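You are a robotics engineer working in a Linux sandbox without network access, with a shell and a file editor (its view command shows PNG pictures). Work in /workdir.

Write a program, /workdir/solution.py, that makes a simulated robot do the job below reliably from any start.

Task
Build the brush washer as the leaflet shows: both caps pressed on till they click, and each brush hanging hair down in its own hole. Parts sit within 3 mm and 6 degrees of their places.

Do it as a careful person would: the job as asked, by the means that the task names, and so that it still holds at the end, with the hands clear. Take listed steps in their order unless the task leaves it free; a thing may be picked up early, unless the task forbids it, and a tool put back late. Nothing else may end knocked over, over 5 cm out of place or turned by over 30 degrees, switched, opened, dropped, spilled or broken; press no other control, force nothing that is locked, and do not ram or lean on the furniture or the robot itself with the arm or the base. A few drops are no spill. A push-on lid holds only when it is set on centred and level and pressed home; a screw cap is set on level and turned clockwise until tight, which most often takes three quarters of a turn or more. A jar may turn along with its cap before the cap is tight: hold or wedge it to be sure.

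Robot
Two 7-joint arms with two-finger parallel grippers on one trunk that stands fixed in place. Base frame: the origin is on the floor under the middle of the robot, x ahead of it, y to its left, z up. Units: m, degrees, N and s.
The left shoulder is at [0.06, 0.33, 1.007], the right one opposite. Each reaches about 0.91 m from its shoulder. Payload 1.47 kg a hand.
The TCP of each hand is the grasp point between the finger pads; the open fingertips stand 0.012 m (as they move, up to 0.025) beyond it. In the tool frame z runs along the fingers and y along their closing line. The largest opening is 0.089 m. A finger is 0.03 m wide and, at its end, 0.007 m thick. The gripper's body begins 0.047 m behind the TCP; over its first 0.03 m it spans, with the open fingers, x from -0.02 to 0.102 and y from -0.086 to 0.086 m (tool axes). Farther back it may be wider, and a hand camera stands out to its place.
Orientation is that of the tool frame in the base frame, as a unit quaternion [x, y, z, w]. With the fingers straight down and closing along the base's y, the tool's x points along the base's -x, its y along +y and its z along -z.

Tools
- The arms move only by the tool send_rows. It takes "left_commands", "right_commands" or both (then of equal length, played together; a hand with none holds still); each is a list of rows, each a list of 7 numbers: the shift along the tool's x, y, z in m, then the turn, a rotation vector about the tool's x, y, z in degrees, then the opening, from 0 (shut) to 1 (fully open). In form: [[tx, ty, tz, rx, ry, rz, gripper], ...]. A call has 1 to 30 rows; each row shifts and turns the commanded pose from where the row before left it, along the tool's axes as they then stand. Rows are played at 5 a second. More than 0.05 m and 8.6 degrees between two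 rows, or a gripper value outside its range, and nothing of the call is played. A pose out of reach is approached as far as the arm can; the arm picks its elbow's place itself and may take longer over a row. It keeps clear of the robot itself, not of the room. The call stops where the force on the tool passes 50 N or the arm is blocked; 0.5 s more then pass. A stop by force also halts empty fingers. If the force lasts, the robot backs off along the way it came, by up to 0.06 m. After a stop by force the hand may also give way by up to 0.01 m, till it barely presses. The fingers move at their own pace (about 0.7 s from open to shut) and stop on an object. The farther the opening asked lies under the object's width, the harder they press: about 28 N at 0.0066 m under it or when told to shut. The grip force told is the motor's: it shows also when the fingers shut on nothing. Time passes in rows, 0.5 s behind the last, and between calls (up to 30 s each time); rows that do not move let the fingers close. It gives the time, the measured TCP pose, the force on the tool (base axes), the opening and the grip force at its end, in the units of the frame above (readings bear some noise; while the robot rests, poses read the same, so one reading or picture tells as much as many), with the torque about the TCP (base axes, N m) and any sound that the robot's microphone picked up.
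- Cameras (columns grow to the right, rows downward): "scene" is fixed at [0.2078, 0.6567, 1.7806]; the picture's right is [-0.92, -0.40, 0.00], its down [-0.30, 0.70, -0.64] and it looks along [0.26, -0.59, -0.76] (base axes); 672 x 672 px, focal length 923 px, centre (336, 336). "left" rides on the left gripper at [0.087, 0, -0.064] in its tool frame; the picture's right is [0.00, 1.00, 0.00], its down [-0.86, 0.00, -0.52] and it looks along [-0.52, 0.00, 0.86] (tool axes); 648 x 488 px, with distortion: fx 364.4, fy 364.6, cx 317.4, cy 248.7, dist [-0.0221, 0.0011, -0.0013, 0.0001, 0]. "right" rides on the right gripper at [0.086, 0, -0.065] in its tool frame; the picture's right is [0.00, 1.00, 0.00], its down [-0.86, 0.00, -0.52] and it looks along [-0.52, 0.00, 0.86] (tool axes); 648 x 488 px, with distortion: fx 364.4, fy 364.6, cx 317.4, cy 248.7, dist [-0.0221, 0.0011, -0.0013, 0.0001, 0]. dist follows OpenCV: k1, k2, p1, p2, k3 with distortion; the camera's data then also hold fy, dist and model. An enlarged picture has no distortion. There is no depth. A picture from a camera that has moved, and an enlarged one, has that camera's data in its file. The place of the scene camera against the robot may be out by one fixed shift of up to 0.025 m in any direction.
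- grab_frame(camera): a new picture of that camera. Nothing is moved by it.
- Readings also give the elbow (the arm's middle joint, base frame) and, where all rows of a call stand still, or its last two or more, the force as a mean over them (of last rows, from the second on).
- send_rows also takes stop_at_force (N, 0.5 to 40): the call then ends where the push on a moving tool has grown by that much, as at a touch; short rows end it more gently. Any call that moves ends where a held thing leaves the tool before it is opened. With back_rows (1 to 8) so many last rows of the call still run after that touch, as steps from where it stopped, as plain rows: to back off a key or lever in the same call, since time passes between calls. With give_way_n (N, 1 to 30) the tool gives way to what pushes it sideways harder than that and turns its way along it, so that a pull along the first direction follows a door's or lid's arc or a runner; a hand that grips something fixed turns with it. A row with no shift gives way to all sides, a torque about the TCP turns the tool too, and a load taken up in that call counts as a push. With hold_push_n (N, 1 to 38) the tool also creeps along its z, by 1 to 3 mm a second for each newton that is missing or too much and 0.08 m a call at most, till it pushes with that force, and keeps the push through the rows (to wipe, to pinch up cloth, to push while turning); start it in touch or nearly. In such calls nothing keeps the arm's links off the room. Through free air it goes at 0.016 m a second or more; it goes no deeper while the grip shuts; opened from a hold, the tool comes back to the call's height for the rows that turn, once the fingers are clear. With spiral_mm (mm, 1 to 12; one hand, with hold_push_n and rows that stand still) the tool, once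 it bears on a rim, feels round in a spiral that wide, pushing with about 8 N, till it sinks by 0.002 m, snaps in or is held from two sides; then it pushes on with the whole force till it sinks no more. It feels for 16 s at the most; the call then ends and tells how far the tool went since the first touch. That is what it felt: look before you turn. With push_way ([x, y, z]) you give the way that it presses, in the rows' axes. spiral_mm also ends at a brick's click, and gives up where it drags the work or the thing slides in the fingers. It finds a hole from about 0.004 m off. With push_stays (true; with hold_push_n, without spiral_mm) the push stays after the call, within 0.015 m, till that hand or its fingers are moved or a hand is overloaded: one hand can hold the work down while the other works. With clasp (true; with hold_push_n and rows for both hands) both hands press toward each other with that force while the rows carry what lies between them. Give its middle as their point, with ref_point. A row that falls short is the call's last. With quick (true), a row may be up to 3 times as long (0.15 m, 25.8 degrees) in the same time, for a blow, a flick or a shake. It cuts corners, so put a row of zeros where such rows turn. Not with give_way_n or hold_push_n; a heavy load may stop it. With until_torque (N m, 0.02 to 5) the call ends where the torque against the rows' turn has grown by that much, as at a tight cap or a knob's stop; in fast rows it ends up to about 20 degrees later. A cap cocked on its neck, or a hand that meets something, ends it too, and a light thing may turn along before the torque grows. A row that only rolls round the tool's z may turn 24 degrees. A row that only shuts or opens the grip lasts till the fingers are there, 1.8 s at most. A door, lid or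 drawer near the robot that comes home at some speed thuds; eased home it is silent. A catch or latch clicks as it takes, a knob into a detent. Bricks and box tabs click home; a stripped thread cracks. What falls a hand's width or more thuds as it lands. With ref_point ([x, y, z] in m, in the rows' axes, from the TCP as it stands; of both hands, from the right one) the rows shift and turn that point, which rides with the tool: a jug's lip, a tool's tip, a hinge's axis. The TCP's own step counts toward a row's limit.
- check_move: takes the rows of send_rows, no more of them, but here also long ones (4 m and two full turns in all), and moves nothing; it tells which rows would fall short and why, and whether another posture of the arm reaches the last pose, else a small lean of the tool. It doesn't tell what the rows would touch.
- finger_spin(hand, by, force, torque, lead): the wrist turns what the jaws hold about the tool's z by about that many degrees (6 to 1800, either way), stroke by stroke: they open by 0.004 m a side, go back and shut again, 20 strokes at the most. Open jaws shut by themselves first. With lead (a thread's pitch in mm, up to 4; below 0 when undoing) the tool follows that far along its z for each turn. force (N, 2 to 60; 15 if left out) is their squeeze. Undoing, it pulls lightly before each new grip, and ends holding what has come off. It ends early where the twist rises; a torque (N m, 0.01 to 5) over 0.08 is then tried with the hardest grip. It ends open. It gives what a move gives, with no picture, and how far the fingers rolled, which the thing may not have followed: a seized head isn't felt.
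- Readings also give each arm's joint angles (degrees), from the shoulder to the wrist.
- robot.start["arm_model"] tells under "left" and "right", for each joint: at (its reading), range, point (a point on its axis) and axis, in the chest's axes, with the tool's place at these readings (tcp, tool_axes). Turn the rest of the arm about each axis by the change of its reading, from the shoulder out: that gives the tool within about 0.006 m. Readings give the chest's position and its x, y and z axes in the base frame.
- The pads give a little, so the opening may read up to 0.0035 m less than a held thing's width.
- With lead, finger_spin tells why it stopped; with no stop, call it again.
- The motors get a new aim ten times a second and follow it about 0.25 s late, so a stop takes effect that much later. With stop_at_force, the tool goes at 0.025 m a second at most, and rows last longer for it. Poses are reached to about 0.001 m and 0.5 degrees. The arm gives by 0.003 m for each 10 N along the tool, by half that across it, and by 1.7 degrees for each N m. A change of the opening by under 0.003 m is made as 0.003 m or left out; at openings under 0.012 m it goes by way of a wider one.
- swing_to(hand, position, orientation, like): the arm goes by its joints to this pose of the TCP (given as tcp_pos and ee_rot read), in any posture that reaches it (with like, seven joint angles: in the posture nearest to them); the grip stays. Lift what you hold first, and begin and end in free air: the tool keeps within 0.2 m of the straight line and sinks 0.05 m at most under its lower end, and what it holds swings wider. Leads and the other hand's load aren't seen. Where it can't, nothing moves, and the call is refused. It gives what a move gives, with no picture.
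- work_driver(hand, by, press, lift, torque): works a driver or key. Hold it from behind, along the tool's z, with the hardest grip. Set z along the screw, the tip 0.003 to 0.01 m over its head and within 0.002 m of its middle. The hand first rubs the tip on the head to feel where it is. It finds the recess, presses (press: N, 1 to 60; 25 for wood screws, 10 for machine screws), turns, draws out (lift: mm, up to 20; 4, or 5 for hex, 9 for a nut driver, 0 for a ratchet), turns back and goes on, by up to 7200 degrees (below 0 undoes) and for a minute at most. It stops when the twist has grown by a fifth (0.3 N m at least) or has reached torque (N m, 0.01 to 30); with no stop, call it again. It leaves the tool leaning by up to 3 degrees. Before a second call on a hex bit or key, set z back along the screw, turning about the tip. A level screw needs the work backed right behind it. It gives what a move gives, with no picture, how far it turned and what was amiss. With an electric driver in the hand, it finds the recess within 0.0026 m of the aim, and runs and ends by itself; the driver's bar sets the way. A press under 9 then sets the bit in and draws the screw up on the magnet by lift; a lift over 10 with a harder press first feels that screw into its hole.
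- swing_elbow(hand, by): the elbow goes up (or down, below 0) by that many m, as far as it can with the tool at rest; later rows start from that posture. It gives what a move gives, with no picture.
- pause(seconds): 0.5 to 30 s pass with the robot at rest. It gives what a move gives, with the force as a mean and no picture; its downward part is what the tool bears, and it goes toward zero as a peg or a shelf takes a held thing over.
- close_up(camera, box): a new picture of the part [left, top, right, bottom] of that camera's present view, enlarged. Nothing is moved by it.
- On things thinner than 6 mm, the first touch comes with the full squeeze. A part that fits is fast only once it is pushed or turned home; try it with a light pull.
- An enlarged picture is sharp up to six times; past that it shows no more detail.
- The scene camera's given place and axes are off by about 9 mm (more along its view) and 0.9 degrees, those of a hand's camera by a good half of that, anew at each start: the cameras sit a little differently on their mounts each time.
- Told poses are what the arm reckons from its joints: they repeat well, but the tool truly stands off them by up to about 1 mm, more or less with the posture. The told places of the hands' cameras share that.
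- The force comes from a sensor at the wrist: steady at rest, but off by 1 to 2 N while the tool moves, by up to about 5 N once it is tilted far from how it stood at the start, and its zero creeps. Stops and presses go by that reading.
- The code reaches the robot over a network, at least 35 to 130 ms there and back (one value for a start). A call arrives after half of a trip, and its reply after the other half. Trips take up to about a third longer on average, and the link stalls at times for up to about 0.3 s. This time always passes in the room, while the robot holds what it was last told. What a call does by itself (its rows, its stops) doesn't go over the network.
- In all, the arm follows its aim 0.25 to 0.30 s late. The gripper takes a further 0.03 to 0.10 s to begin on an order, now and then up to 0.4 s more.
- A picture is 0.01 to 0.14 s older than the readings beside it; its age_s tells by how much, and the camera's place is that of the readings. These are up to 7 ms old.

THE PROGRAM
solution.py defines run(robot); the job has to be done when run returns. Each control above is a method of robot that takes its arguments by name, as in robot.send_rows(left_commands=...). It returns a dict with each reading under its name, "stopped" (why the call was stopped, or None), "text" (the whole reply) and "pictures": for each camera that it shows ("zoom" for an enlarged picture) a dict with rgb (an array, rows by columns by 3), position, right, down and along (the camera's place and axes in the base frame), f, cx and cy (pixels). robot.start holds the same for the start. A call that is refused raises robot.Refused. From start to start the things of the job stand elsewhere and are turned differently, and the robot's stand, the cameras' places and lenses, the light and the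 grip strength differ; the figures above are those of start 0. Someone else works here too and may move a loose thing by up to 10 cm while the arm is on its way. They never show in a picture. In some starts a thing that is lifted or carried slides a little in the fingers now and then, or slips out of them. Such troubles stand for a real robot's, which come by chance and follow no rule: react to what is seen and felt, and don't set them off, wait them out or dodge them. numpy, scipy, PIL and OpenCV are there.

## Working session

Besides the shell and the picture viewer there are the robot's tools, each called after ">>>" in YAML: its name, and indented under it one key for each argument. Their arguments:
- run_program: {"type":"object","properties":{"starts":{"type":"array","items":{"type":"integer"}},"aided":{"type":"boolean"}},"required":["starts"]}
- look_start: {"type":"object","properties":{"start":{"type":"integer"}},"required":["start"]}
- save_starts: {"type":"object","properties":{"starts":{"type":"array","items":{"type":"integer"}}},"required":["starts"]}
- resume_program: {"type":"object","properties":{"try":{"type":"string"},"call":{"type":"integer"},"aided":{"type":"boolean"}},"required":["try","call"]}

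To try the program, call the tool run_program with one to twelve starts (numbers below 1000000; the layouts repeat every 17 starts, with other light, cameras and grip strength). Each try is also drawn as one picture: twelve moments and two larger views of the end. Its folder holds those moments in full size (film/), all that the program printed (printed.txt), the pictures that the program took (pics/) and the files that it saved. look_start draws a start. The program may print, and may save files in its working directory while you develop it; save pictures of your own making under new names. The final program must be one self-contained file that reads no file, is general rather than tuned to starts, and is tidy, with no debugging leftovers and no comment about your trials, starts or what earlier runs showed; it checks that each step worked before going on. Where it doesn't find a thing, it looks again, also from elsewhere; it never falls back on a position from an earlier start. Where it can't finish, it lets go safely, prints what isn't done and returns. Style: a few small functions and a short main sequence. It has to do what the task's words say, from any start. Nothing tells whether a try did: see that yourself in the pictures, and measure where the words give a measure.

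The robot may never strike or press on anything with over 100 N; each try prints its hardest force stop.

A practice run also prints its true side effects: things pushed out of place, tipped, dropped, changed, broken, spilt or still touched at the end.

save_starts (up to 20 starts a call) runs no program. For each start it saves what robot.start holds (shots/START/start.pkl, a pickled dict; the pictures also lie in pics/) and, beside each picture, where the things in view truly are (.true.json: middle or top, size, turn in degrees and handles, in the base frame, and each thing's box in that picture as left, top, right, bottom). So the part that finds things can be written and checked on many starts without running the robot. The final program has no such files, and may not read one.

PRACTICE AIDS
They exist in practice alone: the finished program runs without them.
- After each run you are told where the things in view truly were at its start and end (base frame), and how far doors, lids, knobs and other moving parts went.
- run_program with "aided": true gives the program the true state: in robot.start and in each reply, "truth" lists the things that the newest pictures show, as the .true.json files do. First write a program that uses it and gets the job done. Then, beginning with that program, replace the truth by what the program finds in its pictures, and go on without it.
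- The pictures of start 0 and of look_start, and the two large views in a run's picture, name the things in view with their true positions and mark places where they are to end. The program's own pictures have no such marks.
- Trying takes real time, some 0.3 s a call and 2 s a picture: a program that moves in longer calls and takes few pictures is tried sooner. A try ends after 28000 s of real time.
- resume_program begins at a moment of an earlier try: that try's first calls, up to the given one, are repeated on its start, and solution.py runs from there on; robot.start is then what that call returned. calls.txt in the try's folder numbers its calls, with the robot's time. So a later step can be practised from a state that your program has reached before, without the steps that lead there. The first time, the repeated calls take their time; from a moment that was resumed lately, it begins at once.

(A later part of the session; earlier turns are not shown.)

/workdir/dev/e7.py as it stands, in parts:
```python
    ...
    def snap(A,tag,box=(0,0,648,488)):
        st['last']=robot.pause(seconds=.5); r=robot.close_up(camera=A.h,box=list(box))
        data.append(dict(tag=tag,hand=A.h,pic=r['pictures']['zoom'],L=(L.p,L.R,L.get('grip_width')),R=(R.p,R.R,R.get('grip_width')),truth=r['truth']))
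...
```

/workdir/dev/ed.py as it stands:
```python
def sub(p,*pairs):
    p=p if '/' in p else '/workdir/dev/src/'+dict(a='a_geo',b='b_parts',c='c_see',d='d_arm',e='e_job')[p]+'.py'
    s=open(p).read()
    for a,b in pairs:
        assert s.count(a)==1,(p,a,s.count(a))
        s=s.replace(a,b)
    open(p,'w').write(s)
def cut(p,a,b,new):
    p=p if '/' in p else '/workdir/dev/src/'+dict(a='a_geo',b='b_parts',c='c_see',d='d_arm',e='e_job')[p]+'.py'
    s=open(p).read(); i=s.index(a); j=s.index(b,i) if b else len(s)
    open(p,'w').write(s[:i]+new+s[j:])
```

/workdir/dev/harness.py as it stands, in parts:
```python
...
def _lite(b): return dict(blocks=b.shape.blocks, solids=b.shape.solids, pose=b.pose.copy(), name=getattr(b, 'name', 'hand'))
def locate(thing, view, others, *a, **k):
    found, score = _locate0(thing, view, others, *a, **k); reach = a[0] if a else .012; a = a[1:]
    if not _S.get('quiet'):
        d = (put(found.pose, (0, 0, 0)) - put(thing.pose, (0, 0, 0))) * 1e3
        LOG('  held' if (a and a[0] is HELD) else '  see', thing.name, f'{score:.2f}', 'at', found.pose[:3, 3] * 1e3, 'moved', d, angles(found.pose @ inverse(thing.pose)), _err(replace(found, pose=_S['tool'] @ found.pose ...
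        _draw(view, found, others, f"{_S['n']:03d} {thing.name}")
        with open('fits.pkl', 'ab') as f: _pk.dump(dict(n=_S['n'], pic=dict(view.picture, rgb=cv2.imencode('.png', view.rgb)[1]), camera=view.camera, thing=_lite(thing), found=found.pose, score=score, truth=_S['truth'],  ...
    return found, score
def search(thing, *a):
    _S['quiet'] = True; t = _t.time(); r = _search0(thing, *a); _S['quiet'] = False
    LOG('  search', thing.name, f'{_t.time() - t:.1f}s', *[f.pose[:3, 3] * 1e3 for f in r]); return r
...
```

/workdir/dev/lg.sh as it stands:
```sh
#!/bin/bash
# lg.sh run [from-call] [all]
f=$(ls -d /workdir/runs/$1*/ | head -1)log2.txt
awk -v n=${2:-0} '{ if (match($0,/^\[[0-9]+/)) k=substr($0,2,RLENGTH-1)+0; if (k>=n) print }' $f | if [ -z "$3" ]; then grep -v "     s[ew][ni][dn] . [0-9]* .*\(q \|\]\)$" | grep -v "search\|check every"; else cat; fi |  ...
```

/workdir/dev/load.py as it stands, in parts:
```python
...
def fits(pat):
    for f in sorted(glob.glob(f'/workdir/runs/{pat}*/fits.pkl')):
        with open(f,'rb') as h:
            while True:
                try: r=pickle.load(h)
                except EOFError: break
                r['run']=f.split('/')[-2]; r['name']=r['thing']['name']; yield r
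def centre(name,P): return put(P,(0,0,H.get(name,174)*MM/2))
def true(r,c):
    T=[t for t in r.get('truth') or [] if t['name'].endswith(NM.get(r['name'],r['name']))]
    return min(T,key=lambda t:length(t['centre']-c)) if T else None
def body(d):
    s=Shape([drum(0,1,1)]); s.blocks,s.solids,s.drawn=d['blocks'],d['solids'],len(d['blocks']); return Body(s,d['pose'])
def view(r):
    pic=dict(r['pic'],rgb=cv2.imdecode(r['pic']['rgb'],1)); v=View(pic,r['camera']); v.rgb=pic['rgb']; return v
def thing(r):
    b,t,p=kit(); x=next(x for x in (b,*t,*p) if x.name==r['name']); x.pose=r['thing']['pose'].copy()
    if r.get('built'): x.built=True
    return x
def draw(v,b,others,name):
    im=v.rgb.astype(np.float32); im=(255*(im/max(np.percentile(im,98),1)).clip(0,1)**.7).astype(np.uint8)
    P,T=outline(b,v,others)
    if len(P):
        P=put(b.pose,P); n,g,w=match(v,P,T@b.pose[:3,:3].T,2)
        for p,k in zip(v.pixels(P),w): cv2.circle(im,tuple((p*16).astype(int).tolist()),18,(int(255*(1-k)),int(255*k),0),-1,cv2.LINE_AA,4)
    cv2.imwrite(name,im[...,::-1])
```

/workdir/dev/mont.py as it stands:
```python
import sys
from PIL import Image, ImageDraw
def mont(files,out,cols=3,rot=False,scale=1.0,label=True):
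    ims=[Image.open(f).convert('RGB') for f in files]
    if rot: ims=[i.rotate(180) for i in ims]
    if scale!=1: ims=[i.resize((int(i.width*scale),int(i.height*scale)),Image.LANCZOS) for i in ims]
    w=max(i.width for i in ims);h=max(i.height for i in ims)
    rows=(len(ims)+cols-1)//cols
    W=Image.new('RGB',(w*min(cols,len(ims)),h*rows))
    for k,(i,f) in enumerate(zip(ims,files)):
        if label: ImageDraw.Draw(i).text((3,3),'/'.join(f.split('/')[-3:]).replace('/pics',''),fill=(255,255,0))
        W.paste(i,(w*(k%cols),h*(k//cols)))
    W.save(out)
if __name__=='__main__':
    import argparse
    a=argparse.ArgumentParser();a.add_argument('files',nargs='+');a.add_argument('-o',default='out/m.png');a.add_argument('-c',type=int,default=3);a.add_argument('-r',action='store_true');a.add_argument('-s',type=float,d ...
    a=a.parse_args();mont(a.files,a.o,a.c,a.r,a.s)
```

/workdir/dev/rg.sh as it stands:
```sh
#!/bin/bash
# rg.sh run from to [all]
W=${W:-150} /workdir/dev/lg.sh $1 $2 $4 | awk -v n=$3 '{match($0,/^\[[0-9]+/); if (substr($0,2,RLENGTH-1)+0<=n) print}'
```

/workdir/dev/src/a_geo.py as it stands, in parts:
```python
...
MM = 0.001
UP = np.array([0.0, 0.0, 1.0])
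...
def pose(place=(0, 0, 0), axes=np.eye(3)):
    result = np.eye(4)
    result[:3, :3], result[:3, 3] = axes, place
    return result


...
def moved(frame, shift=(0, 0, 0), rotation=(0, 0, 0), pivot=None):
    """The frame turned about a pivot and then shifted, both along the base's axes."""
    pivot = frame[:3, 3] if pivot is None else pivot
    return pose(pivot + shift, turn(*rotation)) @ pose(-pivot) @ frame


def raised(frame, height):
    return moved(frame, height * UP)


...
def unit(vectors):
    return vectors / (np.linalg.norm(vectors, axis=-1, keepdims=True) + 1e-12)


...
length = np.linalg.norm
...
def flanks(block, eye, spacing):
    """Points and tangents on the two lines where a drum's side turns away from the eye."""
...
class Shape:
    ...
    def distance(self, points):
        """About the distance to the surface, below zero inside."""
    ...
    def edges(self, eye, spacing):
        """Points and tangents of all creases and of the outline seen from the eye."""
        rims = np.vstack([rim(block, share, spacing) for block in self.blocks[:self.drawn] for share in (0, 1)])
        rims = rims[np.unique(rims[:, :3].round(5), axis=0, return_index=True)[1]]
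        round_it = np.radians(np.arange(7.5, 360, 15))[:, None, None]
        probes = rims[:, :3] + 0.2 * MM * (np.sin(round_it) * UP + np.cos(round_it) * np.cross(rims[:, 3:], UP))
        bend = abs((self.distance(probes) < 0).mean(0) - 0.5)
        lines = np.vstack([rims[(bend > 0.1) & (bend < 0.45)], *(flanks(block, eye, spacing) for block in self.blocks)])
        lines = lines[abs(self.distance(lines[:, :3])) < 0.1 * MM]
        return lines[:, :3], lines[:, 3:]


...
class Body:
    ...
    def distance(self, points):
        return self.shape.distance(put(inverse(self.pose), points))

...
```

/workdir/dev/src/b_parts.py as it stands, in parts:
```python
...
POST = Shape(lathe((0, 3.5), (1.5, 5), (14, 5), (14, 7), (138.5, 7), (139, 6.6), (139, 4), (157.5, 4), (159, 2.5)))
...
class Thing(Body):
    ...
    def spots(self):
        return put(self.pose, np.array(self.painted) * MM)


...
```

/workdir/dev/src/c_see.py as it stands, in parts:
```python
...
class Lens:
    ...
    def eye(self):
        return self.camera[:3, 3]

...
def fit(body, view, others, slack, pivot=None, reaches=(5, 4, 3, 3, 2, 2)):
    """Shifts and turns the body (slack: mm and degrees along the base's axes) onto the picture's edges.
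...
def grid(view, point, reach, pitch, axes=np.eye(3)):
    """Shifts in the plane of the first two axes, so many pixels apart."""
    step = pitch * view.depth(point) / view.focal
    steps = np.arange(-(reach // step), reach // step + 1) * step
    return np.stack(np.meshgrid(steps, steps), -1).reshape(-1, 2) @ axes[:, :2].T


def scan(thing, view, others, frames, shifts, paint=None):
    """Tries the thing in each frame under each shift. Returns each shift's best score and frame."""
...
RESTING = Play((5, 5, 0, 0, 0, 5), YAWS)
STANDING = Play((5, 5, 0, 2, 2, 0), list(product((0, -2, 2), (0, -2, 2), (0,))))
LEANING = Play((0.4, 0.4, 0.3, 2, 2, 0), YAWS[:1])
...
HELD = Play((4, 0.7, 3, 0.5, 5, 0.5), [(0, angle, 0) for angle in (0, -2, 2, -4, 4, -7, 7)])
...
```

View /workdir/out/a.png

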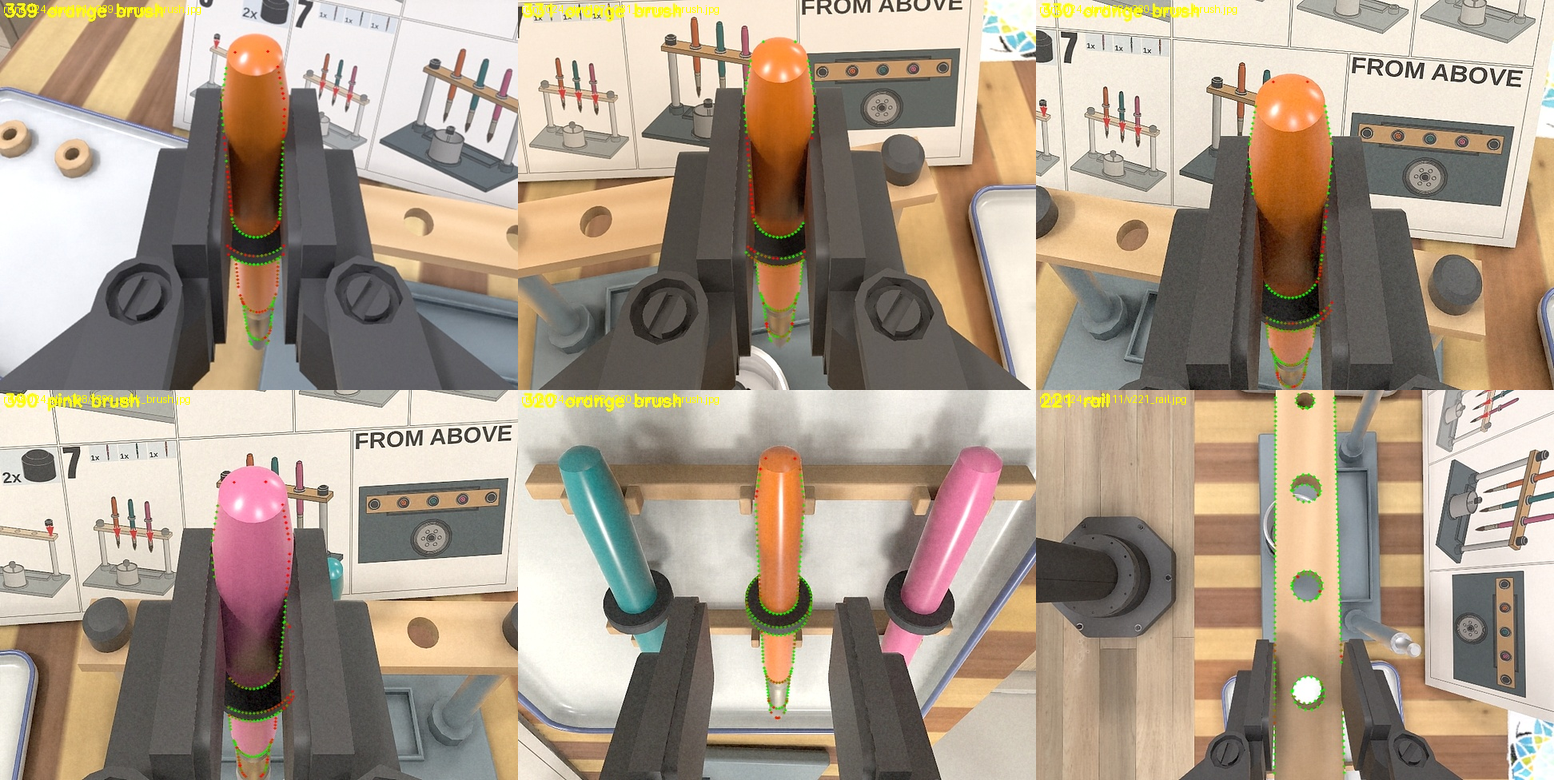

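```bash
cd /workdir && for r in runs/024*; do echo ${r: -3} $(grep "CAL" $r/log2.txt | sed 's/^[^C]*CAL//; s/\[[0-9. -]*760. *\]//; s/tilt 0//' | tr -s ' '); done; cat > dev/t14.py <<'E'
from load import *
import collections
D=collections.defaultdict(lambda:collections.defaultdict(list))
for r in fits(sys.argv[1]):
    if r['play'] or r['score']<.45 or not r.get('truth') or r['n']<60 or r['name']=='tray': continue
    c=centre(r['name'],r['found']); t=true(r,c)
    k=('built ' if r['built'] or r['name']=='base' else 'loose ')+r['name'].split()[-1]
    if r['built'] and r['name']=='rail' and r['tool'][2,2]>-.5: k='aim rail'
    D[k][r['run']].append(((c-t['centre'])*1e3)[:2])
for k,d in sorted(D.items()):
    a=np.vstack(list(d.values())); print(k,len(a),'mean',a.mean(0),'sd',a.std(0),'max',abs(a).max(0))
E
cd dev; python3 t14.py 024
```

```text
100 [ 1.1 -0.8 1.6] [0.26, -0.52, -0.04] err [-0.1 0.2 0. ] res 1.2 [-1.5 0. -0.3] [-0.12, 0.04, 0.1] err [-0.6 -0.4 0. ] res 1.5
101 [3.2 5.3 0.7] [-0.3, -0.06, -0.02] err [ 0. -0.9 0. ] res 1.3 [ 0.8 1.3 -6.2] [0.2, -0.18, 0.13] err [-0.4 -0.2 0. ] res 1.4
102 [0.9 2.7 5.6] [0.13, -0.13, 0.0] err [0.3 0.4 0. ] res 1.1 [ 2.7 1. -9.6] [-0.41, 0.2, 0.02] err [-0.9 1.6 0. ] res 1.7
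103 [ 3.1 1.8 -6.4] [-0.11, 0.01, -0.08] err [0.2 0.4 0. ] res 1.0 [ 4.1 -5.2 -8.3] [0.1, 0.18, 0.11] err [-0.2 0.5 0. ] res 1.3
104 [1.8 2.1 1.8] [0.65, -0.28, -0.04] err [-0.3 -2.1 0. ] res 1.3 [-4.6 0.8 -2.7] [0.17, 0.7, -0.03] err [-0.5 -0.2 0. ] res 1.4
105 [5.4 0.6 3.6] [0.88, 0.21, -0.07] err [-0.6 0.8 0. ] res 1.8 [ 1.4 -1. -7.6] [0.4, -0.26, 0.12] err [-1.2 -0.5 0. ] res 1.4
106 [-1.4 0.8 6.2] [0.26, -0.24, -0.01] err [-2.3 0.2 0. ] res 1.1 [ 3.5 2.2 -3.7] [0.24, -0.24, 0.12] err [-0.7 0.2 0. ] res 1.5
107 [-3.4 -7.3 -2.1] [0.24, -0.28, -0.06] err [0.1 0. 0. ] res 1.8 [ -0.1 -4.8 -11.3] [-0.54, 0.08, 0.12] err [0.6 0.1 0. ] res 1.4
108 [-0.2 0.1 8.3] [-0.31, 0.4, -0.04] err [0.1 0.4 0. ] res 1.1 [-0.9 -7.4 8.1] [0.09, 0.45, 0.11] err [-1.8 1.6 0. ] res 2.1
109 [ 2.1 -0.1 8.5] [0.13, -0.27, -0.05] err [0.4 0.2 0. ] res 1.1 [-1.7 1.6 -4.8] [0.66, -0.28, 0.06] err [0.1 0.7 0. ] res 1.3
110 [ 2.1 -3. -2.9] [-0.1, 0.04, -0.09] err [-0.7 -2.1 0. ] res 1.1 [ 2.1 1. -8.3] [0.49, -0.13, 0.15] err [ 0.6 -0.7 0. ] res 1.7
111 [-1.5 -0.6 8.8] [0.48, -0.34, -0.08] err [-1.1 2. 0. ] res 1.8 [-7.5 -6.3 -4.8] [-0.14, -0.06, 0.04] err [1. 1.5 0. ] res 1.9
aim rail 33 mean [-1.4 -0.4] sd [1.  0.8] max [4.1 2. ]
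built base 33 mean [-0.5 -0. ] sd [0.9 1.2] max [2.9 2.6]
built brush 33 mean [-1.5 -0.3] sd [0.8 0.9] max [3.9 2.6]
built cap 22 mean [-0.6 -0.2] sd [0.7 0.7] max [2.6 1.5]
built post 64 mean [-0.4 -0.2] sd [0.9 0.7] max [2.9 1.9]
built pot 24 mean [-0.3 -0.3] sd [0.6 0.8] max [2.1 2.3]
built rail 11 mean [-0.1 -0. ] sd [0.7 0.6] max [1.5 1.1]
built sieve 12 mean [-0.4 -0.1] sd [0.6 0.8] max [2.  1.5]
loose brush 86 mean [-0.  -0.6] sd [0.9 1. ] max [4.1 3.2]
loose cap 50 mean [-0.7 -0.4] sd [0.8 0.7] max [3.3 1.7]
loose post 49 mean [-0.4 -0.6] sd [0.9 0.6] max [2.5 1.9]
loose pot 24 mean [-0.6 -0.3] sd [0.9 0.8] max [2.5 1.6]
loose rail 22 mean [0. 0.] sd [0.6 0.7] max [1.4 1.4]
loose sieve 26 mean [-0.2 -0.3] sd [0.5 0.9] max [1.8 2.2]
```

```bash
cd /workdir && dev/rg.sh 024_start104 226 258 all | cut -c1-130; for r in runs/024*; do echo ${r: -3} $(grep "see .* at .* moved" $r/log2.txt | awk '$0 ~ /see/' | sed 's/\[ */[/g; s/  */ /g' | python3 -c "
import sys,re
o=[]
for l in sys.stdin:
    m=re.search(r'^\[(\d+).*see (.*?) (\d\.\d\d) at \[\S+ \S+ (\d+)',l)
    if int(m[1])>66 and float(m[3])<.55 : o.append(f'{m[1]}:{m[2].split()[-1]}@{m[4]}={m[3]}')
print(*o)"); done
```

```text
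[226 297s] send r 2 [634.4 111.9 813.8] F [-1.6, -1.0, -1.2] w 19.5 27 q 
[227 301s] send r 14 [ 673.4 -198.3 988. ] F [-1.3, -1.1, -1.1] w 19.5 28 q [-52, 21, 62, 120, -49, 8, 27]
[229 302s] see post 0.49 at [ 719.9 -174.8 774.1] moved [-0.3 0.6 0.1] [-0.8 0.4 0. ] err [ 0.5 -0.8 0.6] tilt 1
[231 303s] held cap 0.63 at [-16.2 -0.3 26.2] moved [-0.1 -0.3 0.2] [-0. 0. -0.] err [ 0.1 0.6 -0.6] tilt 0
[232 305s] send r 4 [ 714.9 -174.9 975. ] F [-1.4, -0.9, -0.9] w 19.5 28 q 
[233 306s] send r 1 [ 713.6 -175.3 971. ] F [-1.3, -1.0, -1.0] w 19.5 28 q 
[234 307s] send r 1 [ 715.2 -175.7 968. ] F [-1.5, -0.6, -1.0] w 19.5 28 q 
[235 308s] send r 1 [ 714.7 -174.7 964.7] F [-1.5, -0.9, -0.9] w 19.5 28 q 
[236 309s] send r 2 [ 713.8 -175.3 958.1] F [-1.2, -0.9, -1.1] w 19.5 28 q 
[237 310s] send r 1 [ 714. -177.6 958.6] F [-1.3, -0.9, -0.9] w 19.5 28 q 
[238 311s] send r 2 [ 713.9 -177.6 954.3] F [-1.3, -0.6, -0.2] w 19.5 28 q stopped in row 2 (right hand): 
[239 312s] send r 1 [ 712.9 -178.2 954.5] F [-1.4, -0.9, -0.9] w 35.5 0 q 
[240 313s] send r 3 [ 712.9 -178.6 1029.3] F [-1.7, -0.8, -1.4] w 35.5 0 q 
[241 315s] send r 1 [ 713.1 -178.3 1029.4] F [-1.2, -0.7, -0.9] w 88.8 0 q 
[243 316s] see cap 0.77 at [ 721.8 -173.7 923. ] moved [1.6 1.7 0. ] [-0. 0. -1.5] err [-0.2 0.3 -2. ] tilt 1
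[244 318s] send r 1 [ 713.1 -178.3 1029.4] F [-1.4, -1.1, -0.9] w 0.0 23 q 
[245 319s] send r 3 [ 715. -176.6 977.1] F [-1.2, -0.8, -0.9] w 0.0 23 q 
[246 320s] send r 3 [ 715.8 -175.8 968.3] F [-1.5, -1.0, -0.3] w 0.0 22 q stopped in row 3 (right hand): 
[247 321s] send r 1 [ 713.6 -178.2 968.1] F [-1.2, -0.9, 4.6] w 0.0 22 q 
[248 322s] send r 1 [ 713.5 -176.7 968.2] F [-0.9, -0.2, 8.9] w 0.0 22 q 
[249 323s] send r 1 [ 715.3 -177.6 967.9] F [-1.2, -0.7, 12.4] w 0.0 22 q 
[250 324s] send r 1 [ 713.4 -177.5 967.8] F [-0.7, -0.6, 17.8] w 0.0 22 q 
[251 325s] send r 1 [ 714.2 -178. 966.7] F [-0.6, -0.9, 20.6] w 0.0 21 q heard: snap
[252 326s] send r 1 [ 711.8 -179.4 967.2] F [-1.1, -0.7, 8.1] w 0.0 22 q 
[253 327s] send r 1 [ 712.9 -178.6 967.2] F [-1.2, -0.9, 0.1] w 0.0 23 q 
[254 328s] send r 2 [ 712.4 -178.8 1026.9] F [-1.5, -0.9, -0.7] w 0.0 23 q 
[255 330s] send r 1 [ 712.2 -178.3 1027.1] F [-1.3, -0.9, -1.0] w 88.8 0 q 
[256 333s] send r 13 [ 418.9 -449.4 1099.3] F [-0.6, -0.6, -0.8] w 88.8 0 q [-141, 63, 140, 140, -44, 66, 16]
[256 333s] ===== cap
[257 333s] check every row is in reach
[257 333s] PLAN cap right grip [0] head 25 roll 0.00 ext 0.548 crowd 2.4; head 20 roll -0.00 ext 0.502 crowd 0.5; 1.3s
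[258 339s] send r 23 [689.6 110.4 897.4] F [-1.5, -0.9, -1.1] w 88.8 0 q [-123, -45, 156, 89, 27, 5, -5]
100 68:pot@764=0.51 71:pot@764=0.50 137:base@760=0.40 167:base@760=0.44 180:post@774=0.53
101 133:post@768=0.10 142:post@766=0.32 144:post@766=0.34 192:base@760=0.45 224:post@774=0.51 257:post@774=0.44 298:post@774=0.44
102 68:brush@774=0.49 173:base@760=0.43 191:rail@760=0.27 200:rail@760=0.34 202:rail@760=0.34 204:rail@760=0.24 209:rail@760=0.24 211:rail@760=0.23 213:rail@760=0.18 218:rail@760=0.39 223:rail@760=0.29 232:rail@760=0.35 237:rail@760=0.29 246:rail@760=0.35 251:rail@760=0.30 260:rail@760=0.35
103 97:sieve@764=0.02 210:post@774=0.54 285:post@774=0.47
104 68:pot@764=0.50 163:base@760=0.47 193:post@774=0.50 229:post@774=0.49 271:post@774=0.50
105 68:pot@764=0.45 135:base@760=0.46 164:base@760=0.42 177:post@774=0.44 229:post@774=0.47 271:post@774=0.48
106 164:base@760=0.53 265:cap@764=0.06 290:post@774=0.48
107 164:base@760=0.51 221:cap@764=0.09
108 185:rail@764=0.41 196:post@774=0.52 221:cap@764=0.08 247:post@774=0.49 286:post@774=0.52
109 165:base@760=0.50 194:post@774=0.52
110 164:base@760=0.52 229:post@774=0.53
111 219:post@774=0.45 295:post@774=0.51
```

```bash
cd /workdir/dev && cp -r src /workdir/out/src_024 && cat > /tmp/e1.py <<'E'
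from ed import *
sub('a',('''        lines = np.vstack([rims[(bend > 0.1) & (bend < 0.45)], *(flanks(block, eye, spacing) for block in self.blocks)])
''','''        sight = 0.3 * MM * unit(eye - rims[:, :3])
        grazed = self.distance([rims[:, :3] + sight, rims[:, :3] - sight]).min(0) > 0
        rims = rims[((bend > 0.1) | grazed) & (bend < 0.45)]
        lines = np.vstack([rims, *(flanks(block, eye, spacing) for block in self.blocks)])
'''))
E
python3 /tmp/e1.py 2>&1 || PYTHONPATH=. python3 /tmp/e1.py
cat > t15.py <<'E'
"""offline HELD refit"""
from load import *
import collections,time
R=[r for r in fits('02') if r['play']=='HELD' and r.get('truth')]
def test(play,label,show=3.5):
    D=collections.defaultdict(list); t0=time.time(); S.HELD=play
    for r in R:
        v=view(r); v.camera=r['camera']; x=thing(r); f,s=locate(x,v,[body(o) for o in r['others']],6*MM,play)
        c=centre(r['name'],r['tool']@f.pose); t=true(r,c); e=(c-t['centre'])*1e3; D[r['name'].split()[-1]].append(np.r_[e,s])
        if length(e)>show or s<.35: print('   ',r['run'][-3:],r['n'],r['name'],e,round(s,2))
        draw(v,f,[body(o) for o in r['others']],f"/workdir/out/h/{r['run'][-3:]}_{r['n']}.jpg")
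    print(label,round(time.time()-t0))
    for k,a in D.items(): a=np.array(a); print('  ',k,'mean',a[:,:3].mean(0),'sd',a[:,:3].std(0),'score %.2f %.2f'%(a[:,3].min(),a[:,3].mean()))
import os; os.makedirs('/workdir/out/h',exist_ok=True)
test(HELD,'now')
test(replace(HELD,lifts=(0,-3,3,-6,6)),'lifts')
E
python3 t15.py
```

```text
Traceback (most recent call last):
  File "/tmp/e1.py", line 1, in <module>
    from ed import *
ModuleNotFoundError: No module named 'ed'
    100 314 orange brush [-2.  -1.2  3.1] 0.55
    100 373 pink brush [-2.3 -1.3  3.3] 0.53
    105 312 orange brush [-0.9 -2.3 -3.2] 0.45
    105 371 pink brush [-2.6 -1.  -3.1] 0.4
    107 331 orange brush [-1.6 -0.7  4. ] 0.62
    108 360 teal brush [-2.5  0.2 -3.7] 0.47
    108 390 pink brush [-2.5  1.6 -4. ] 0.47
    111 78 pot [-4.5  3.7  3.9] 0.24
    111 90 pot [-0.6  0.8  3.9] 0.18
    111 337 orange brush [-1.5  0.2  3.4] 0.53
    111 397 pink brush [-1.4  0.8  3.3] 0.41
now 18
   pot mean [-0.9 -0.1  1.1] sd [1.2 1.4 1.2] score 0.18 0.47
   sieve mean [-0.3 -0.1  1.2] sd [0.5 0.7 0.2] score 0.48 0.64
   post mean [-0.4 -0.4  0.7] sd [0.9 0.9 0.4] score 0.54 0.64
   rail mean [-0.   0.1  0.8] sd [0.7 0.5 0.4] score 0.65 0.76
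   cap mean [-0.5 -0.1 -0.5] sd [0.7 0.7 0.5] score 0.50 0.69
   brush mean [-1.5 -0.2  0.6] sd [0.7 0.8 2.2] score 0.40 0.50
    100 314 orange brush [-2.  -1.2  3.1] 0.55
    100 373 pink brush [-2.4 -1.2  2.3] 0.48
    104 78 pot [-4.  -0.7  4.4] 0.22
    105 312 orange brush [-2.5 -2.3  1.8] 0.5
    107 331 orange brush [-1.6 -0.7  4. ] 0.62
    108 330 orange brush [-3.5  0.   0.8] 0.53
    108 360 teal brush [-2.5  0.2 -3.7] 0.47
    108 390 pink brush [-2.5  1.6 -4. ] 0.47
    111 337 orange brush [-1.5  0.2  3.4] 0.53
    111 397 pink brush [-1.2  0.9 -0.4] 0.33
lifts 22
   pot mean [-1. -0.  1.] sd [1.  1.1 1. ] score 0.22 0.51
   sieve mean [-0.4 -0.1  1.2] sd [0.5 0.7 0.2] score 0.48 0.64
   post mean [-0.4 -0.4  0.7] sd [0.9 0.9 0.4] score 0.54 0.64
   rail mean [-0.   0.1  0.8] sd [0.7 0.5 0.4] score 0.65 0.76
   cap mean [-0.5 -0.1 -0.5] sd [0.7 0.7 0.5] score 0.50 0.69
   brush mean [-1.7 -0.2  0.9] sd [0.7 0.8 1.8] score 0.33 0.50
```

```bash
cd /workdir/dev && export PYTHONPATH=/workdir/dev && cat > /tmp/e1.py <<'E'
from ed import *
cut('c','def locate(','def search(','''def snap(thing, view, others, reach, play):
    """Moves a thing to where it fits the picture best. Returns it at that pose, and how well it fits."""
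    pivot, plane = (10 * MM * UP, view.camera[:3, :3]) if play is HELD else (thing.spots[0], np.eye(3))
    shifts = grid(view, thing.spots[0], reach, 2.5, plane)
    scores, frames = scan(thing, view, others, [moved(thing.pose, 0, turned, pivot) for turned in play.turns], shifts)
    best = np.argmax(scores * (1 - 0.1 * length(shifts, axis=1) / reach))
    frame, pivot = moved(frames[best], shifts[best]), pivot + shifts[best]
    if play is LEANING:
        frame, pivot = moved(thing.pose, 0, np.degrees(np.cross(UP, shifts[best]) / 0.15)), thing.pose[:3, 3]
    thing = replace(thing, pose=frame)
    return thing, fit(thing, view, others, play.slack, pivot)


def locate(thing, view, others, reach=12 * MM, play=None):
    """Finds a thing near its pose. Returns it at the new pose, and how well it fits."""
    if play is None:
        play = RESTING if thing.shape is not POST or thing.pose[2, 2] < 0.9 else LEANING if thing.built else STANDING
    trials = [snap(replace(thing, pose=raised(thing.pose, lift * MM)), view, others, reach, play) for lift in play.lifts]
    best = np.argmax([score * (1 - 0.01 * abs(lift)) for (_, score), lift in zip(trials, play.lifts)])
    return max(snap(trials[best][0], view, others, 5 * MM, play), trials[best], key=lambda trial: trial[1])


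''')
E
python3 /tmp/e1.py; sed -i '$d' t15.py; sed -i '$d' t15.py; echo "test(replace(HELD,lifts=(0,-3,3,-6,6)),'lifts')" >> t15.py; python3 t15.py; cd ..; python3 dev/mont.py out/h/{104_78,111_78,111_90,107_331,108_360,100_314}.jpg -c 3 -s 0.8 -o out/a.png
```

```text
Traceback (most recent call last):
  File "/workdir/dev/t15.py", line 2, in <module>
    from load import *
  File "/workdir/dev/load.py", line 1, in <module>
    import sys,glob,pickle,re,numpy as np,cv2
ModuleNotFoundError: No module named 'cv2'
```

View /workdir/out/a.png

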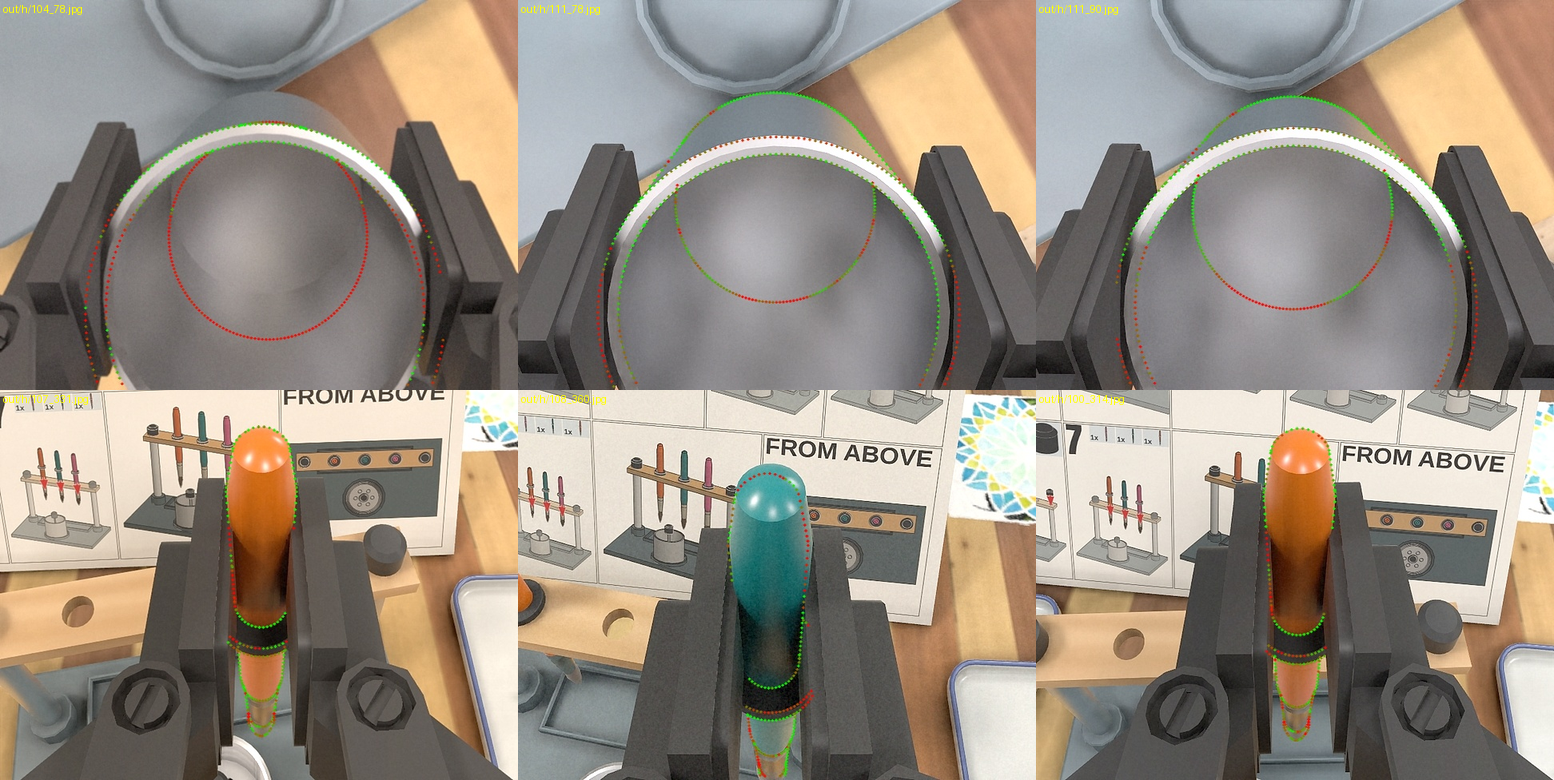

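```bash
cd /workdir/dev && python3 t15.py
```

```text
    100 314 orange brush [-2.  -1.2  3.1] 0.55
    100 373 pink brush [-2.3 -1.3  3.3] 0.53
    105 312 orange brush [-2.5 -2.3  1.8] 0.5
    105 371 pink brush [-2.7 -1.  -2.8] 0.4
    107 331 orange brush [-1.6 -0.7  3.9] 0.62
    107 410 pink brush [ 0.3 -0.7 -4.2] 0.52
    108 330 orange brush [-3.5  0.1  0.6] 0.55
    108 360 teal brush [-3.6 -0.1  1.2] 0.61
    108 390 pink brush [-3.5  1.5  0.4] 0.54
    111 337 orange brush [-1.4  0.3  3.2] 0.54
    111 397 pink brush [-1.4  1.   3.1] 0.42
lifts 36
   pot mean [-0.7 -0.1  0.6] sd [0.6 1.2 0.4] score 0.41 0.53
   sieve mean [-0.3 -0.1  1.1] sd [0.5 0.7 0.3] score 0.52 0.65
   post mean [-0.5 -0.4  0.7] sd [0.9 0.9 0.4] score 0.54 0.65
   rail mean [-0.   0.1  0.8] sd [0.7 0.5 0.4] score 0.65 0.76
   cap mean [-0.5 -0.1 -0.5] sd [0.7 0.7 0.5] score 0.50 0.70
   brush mean [-1.7 -0.2  1.4] sd [0.8 0.8 1.6] score 0.40 0.52
```

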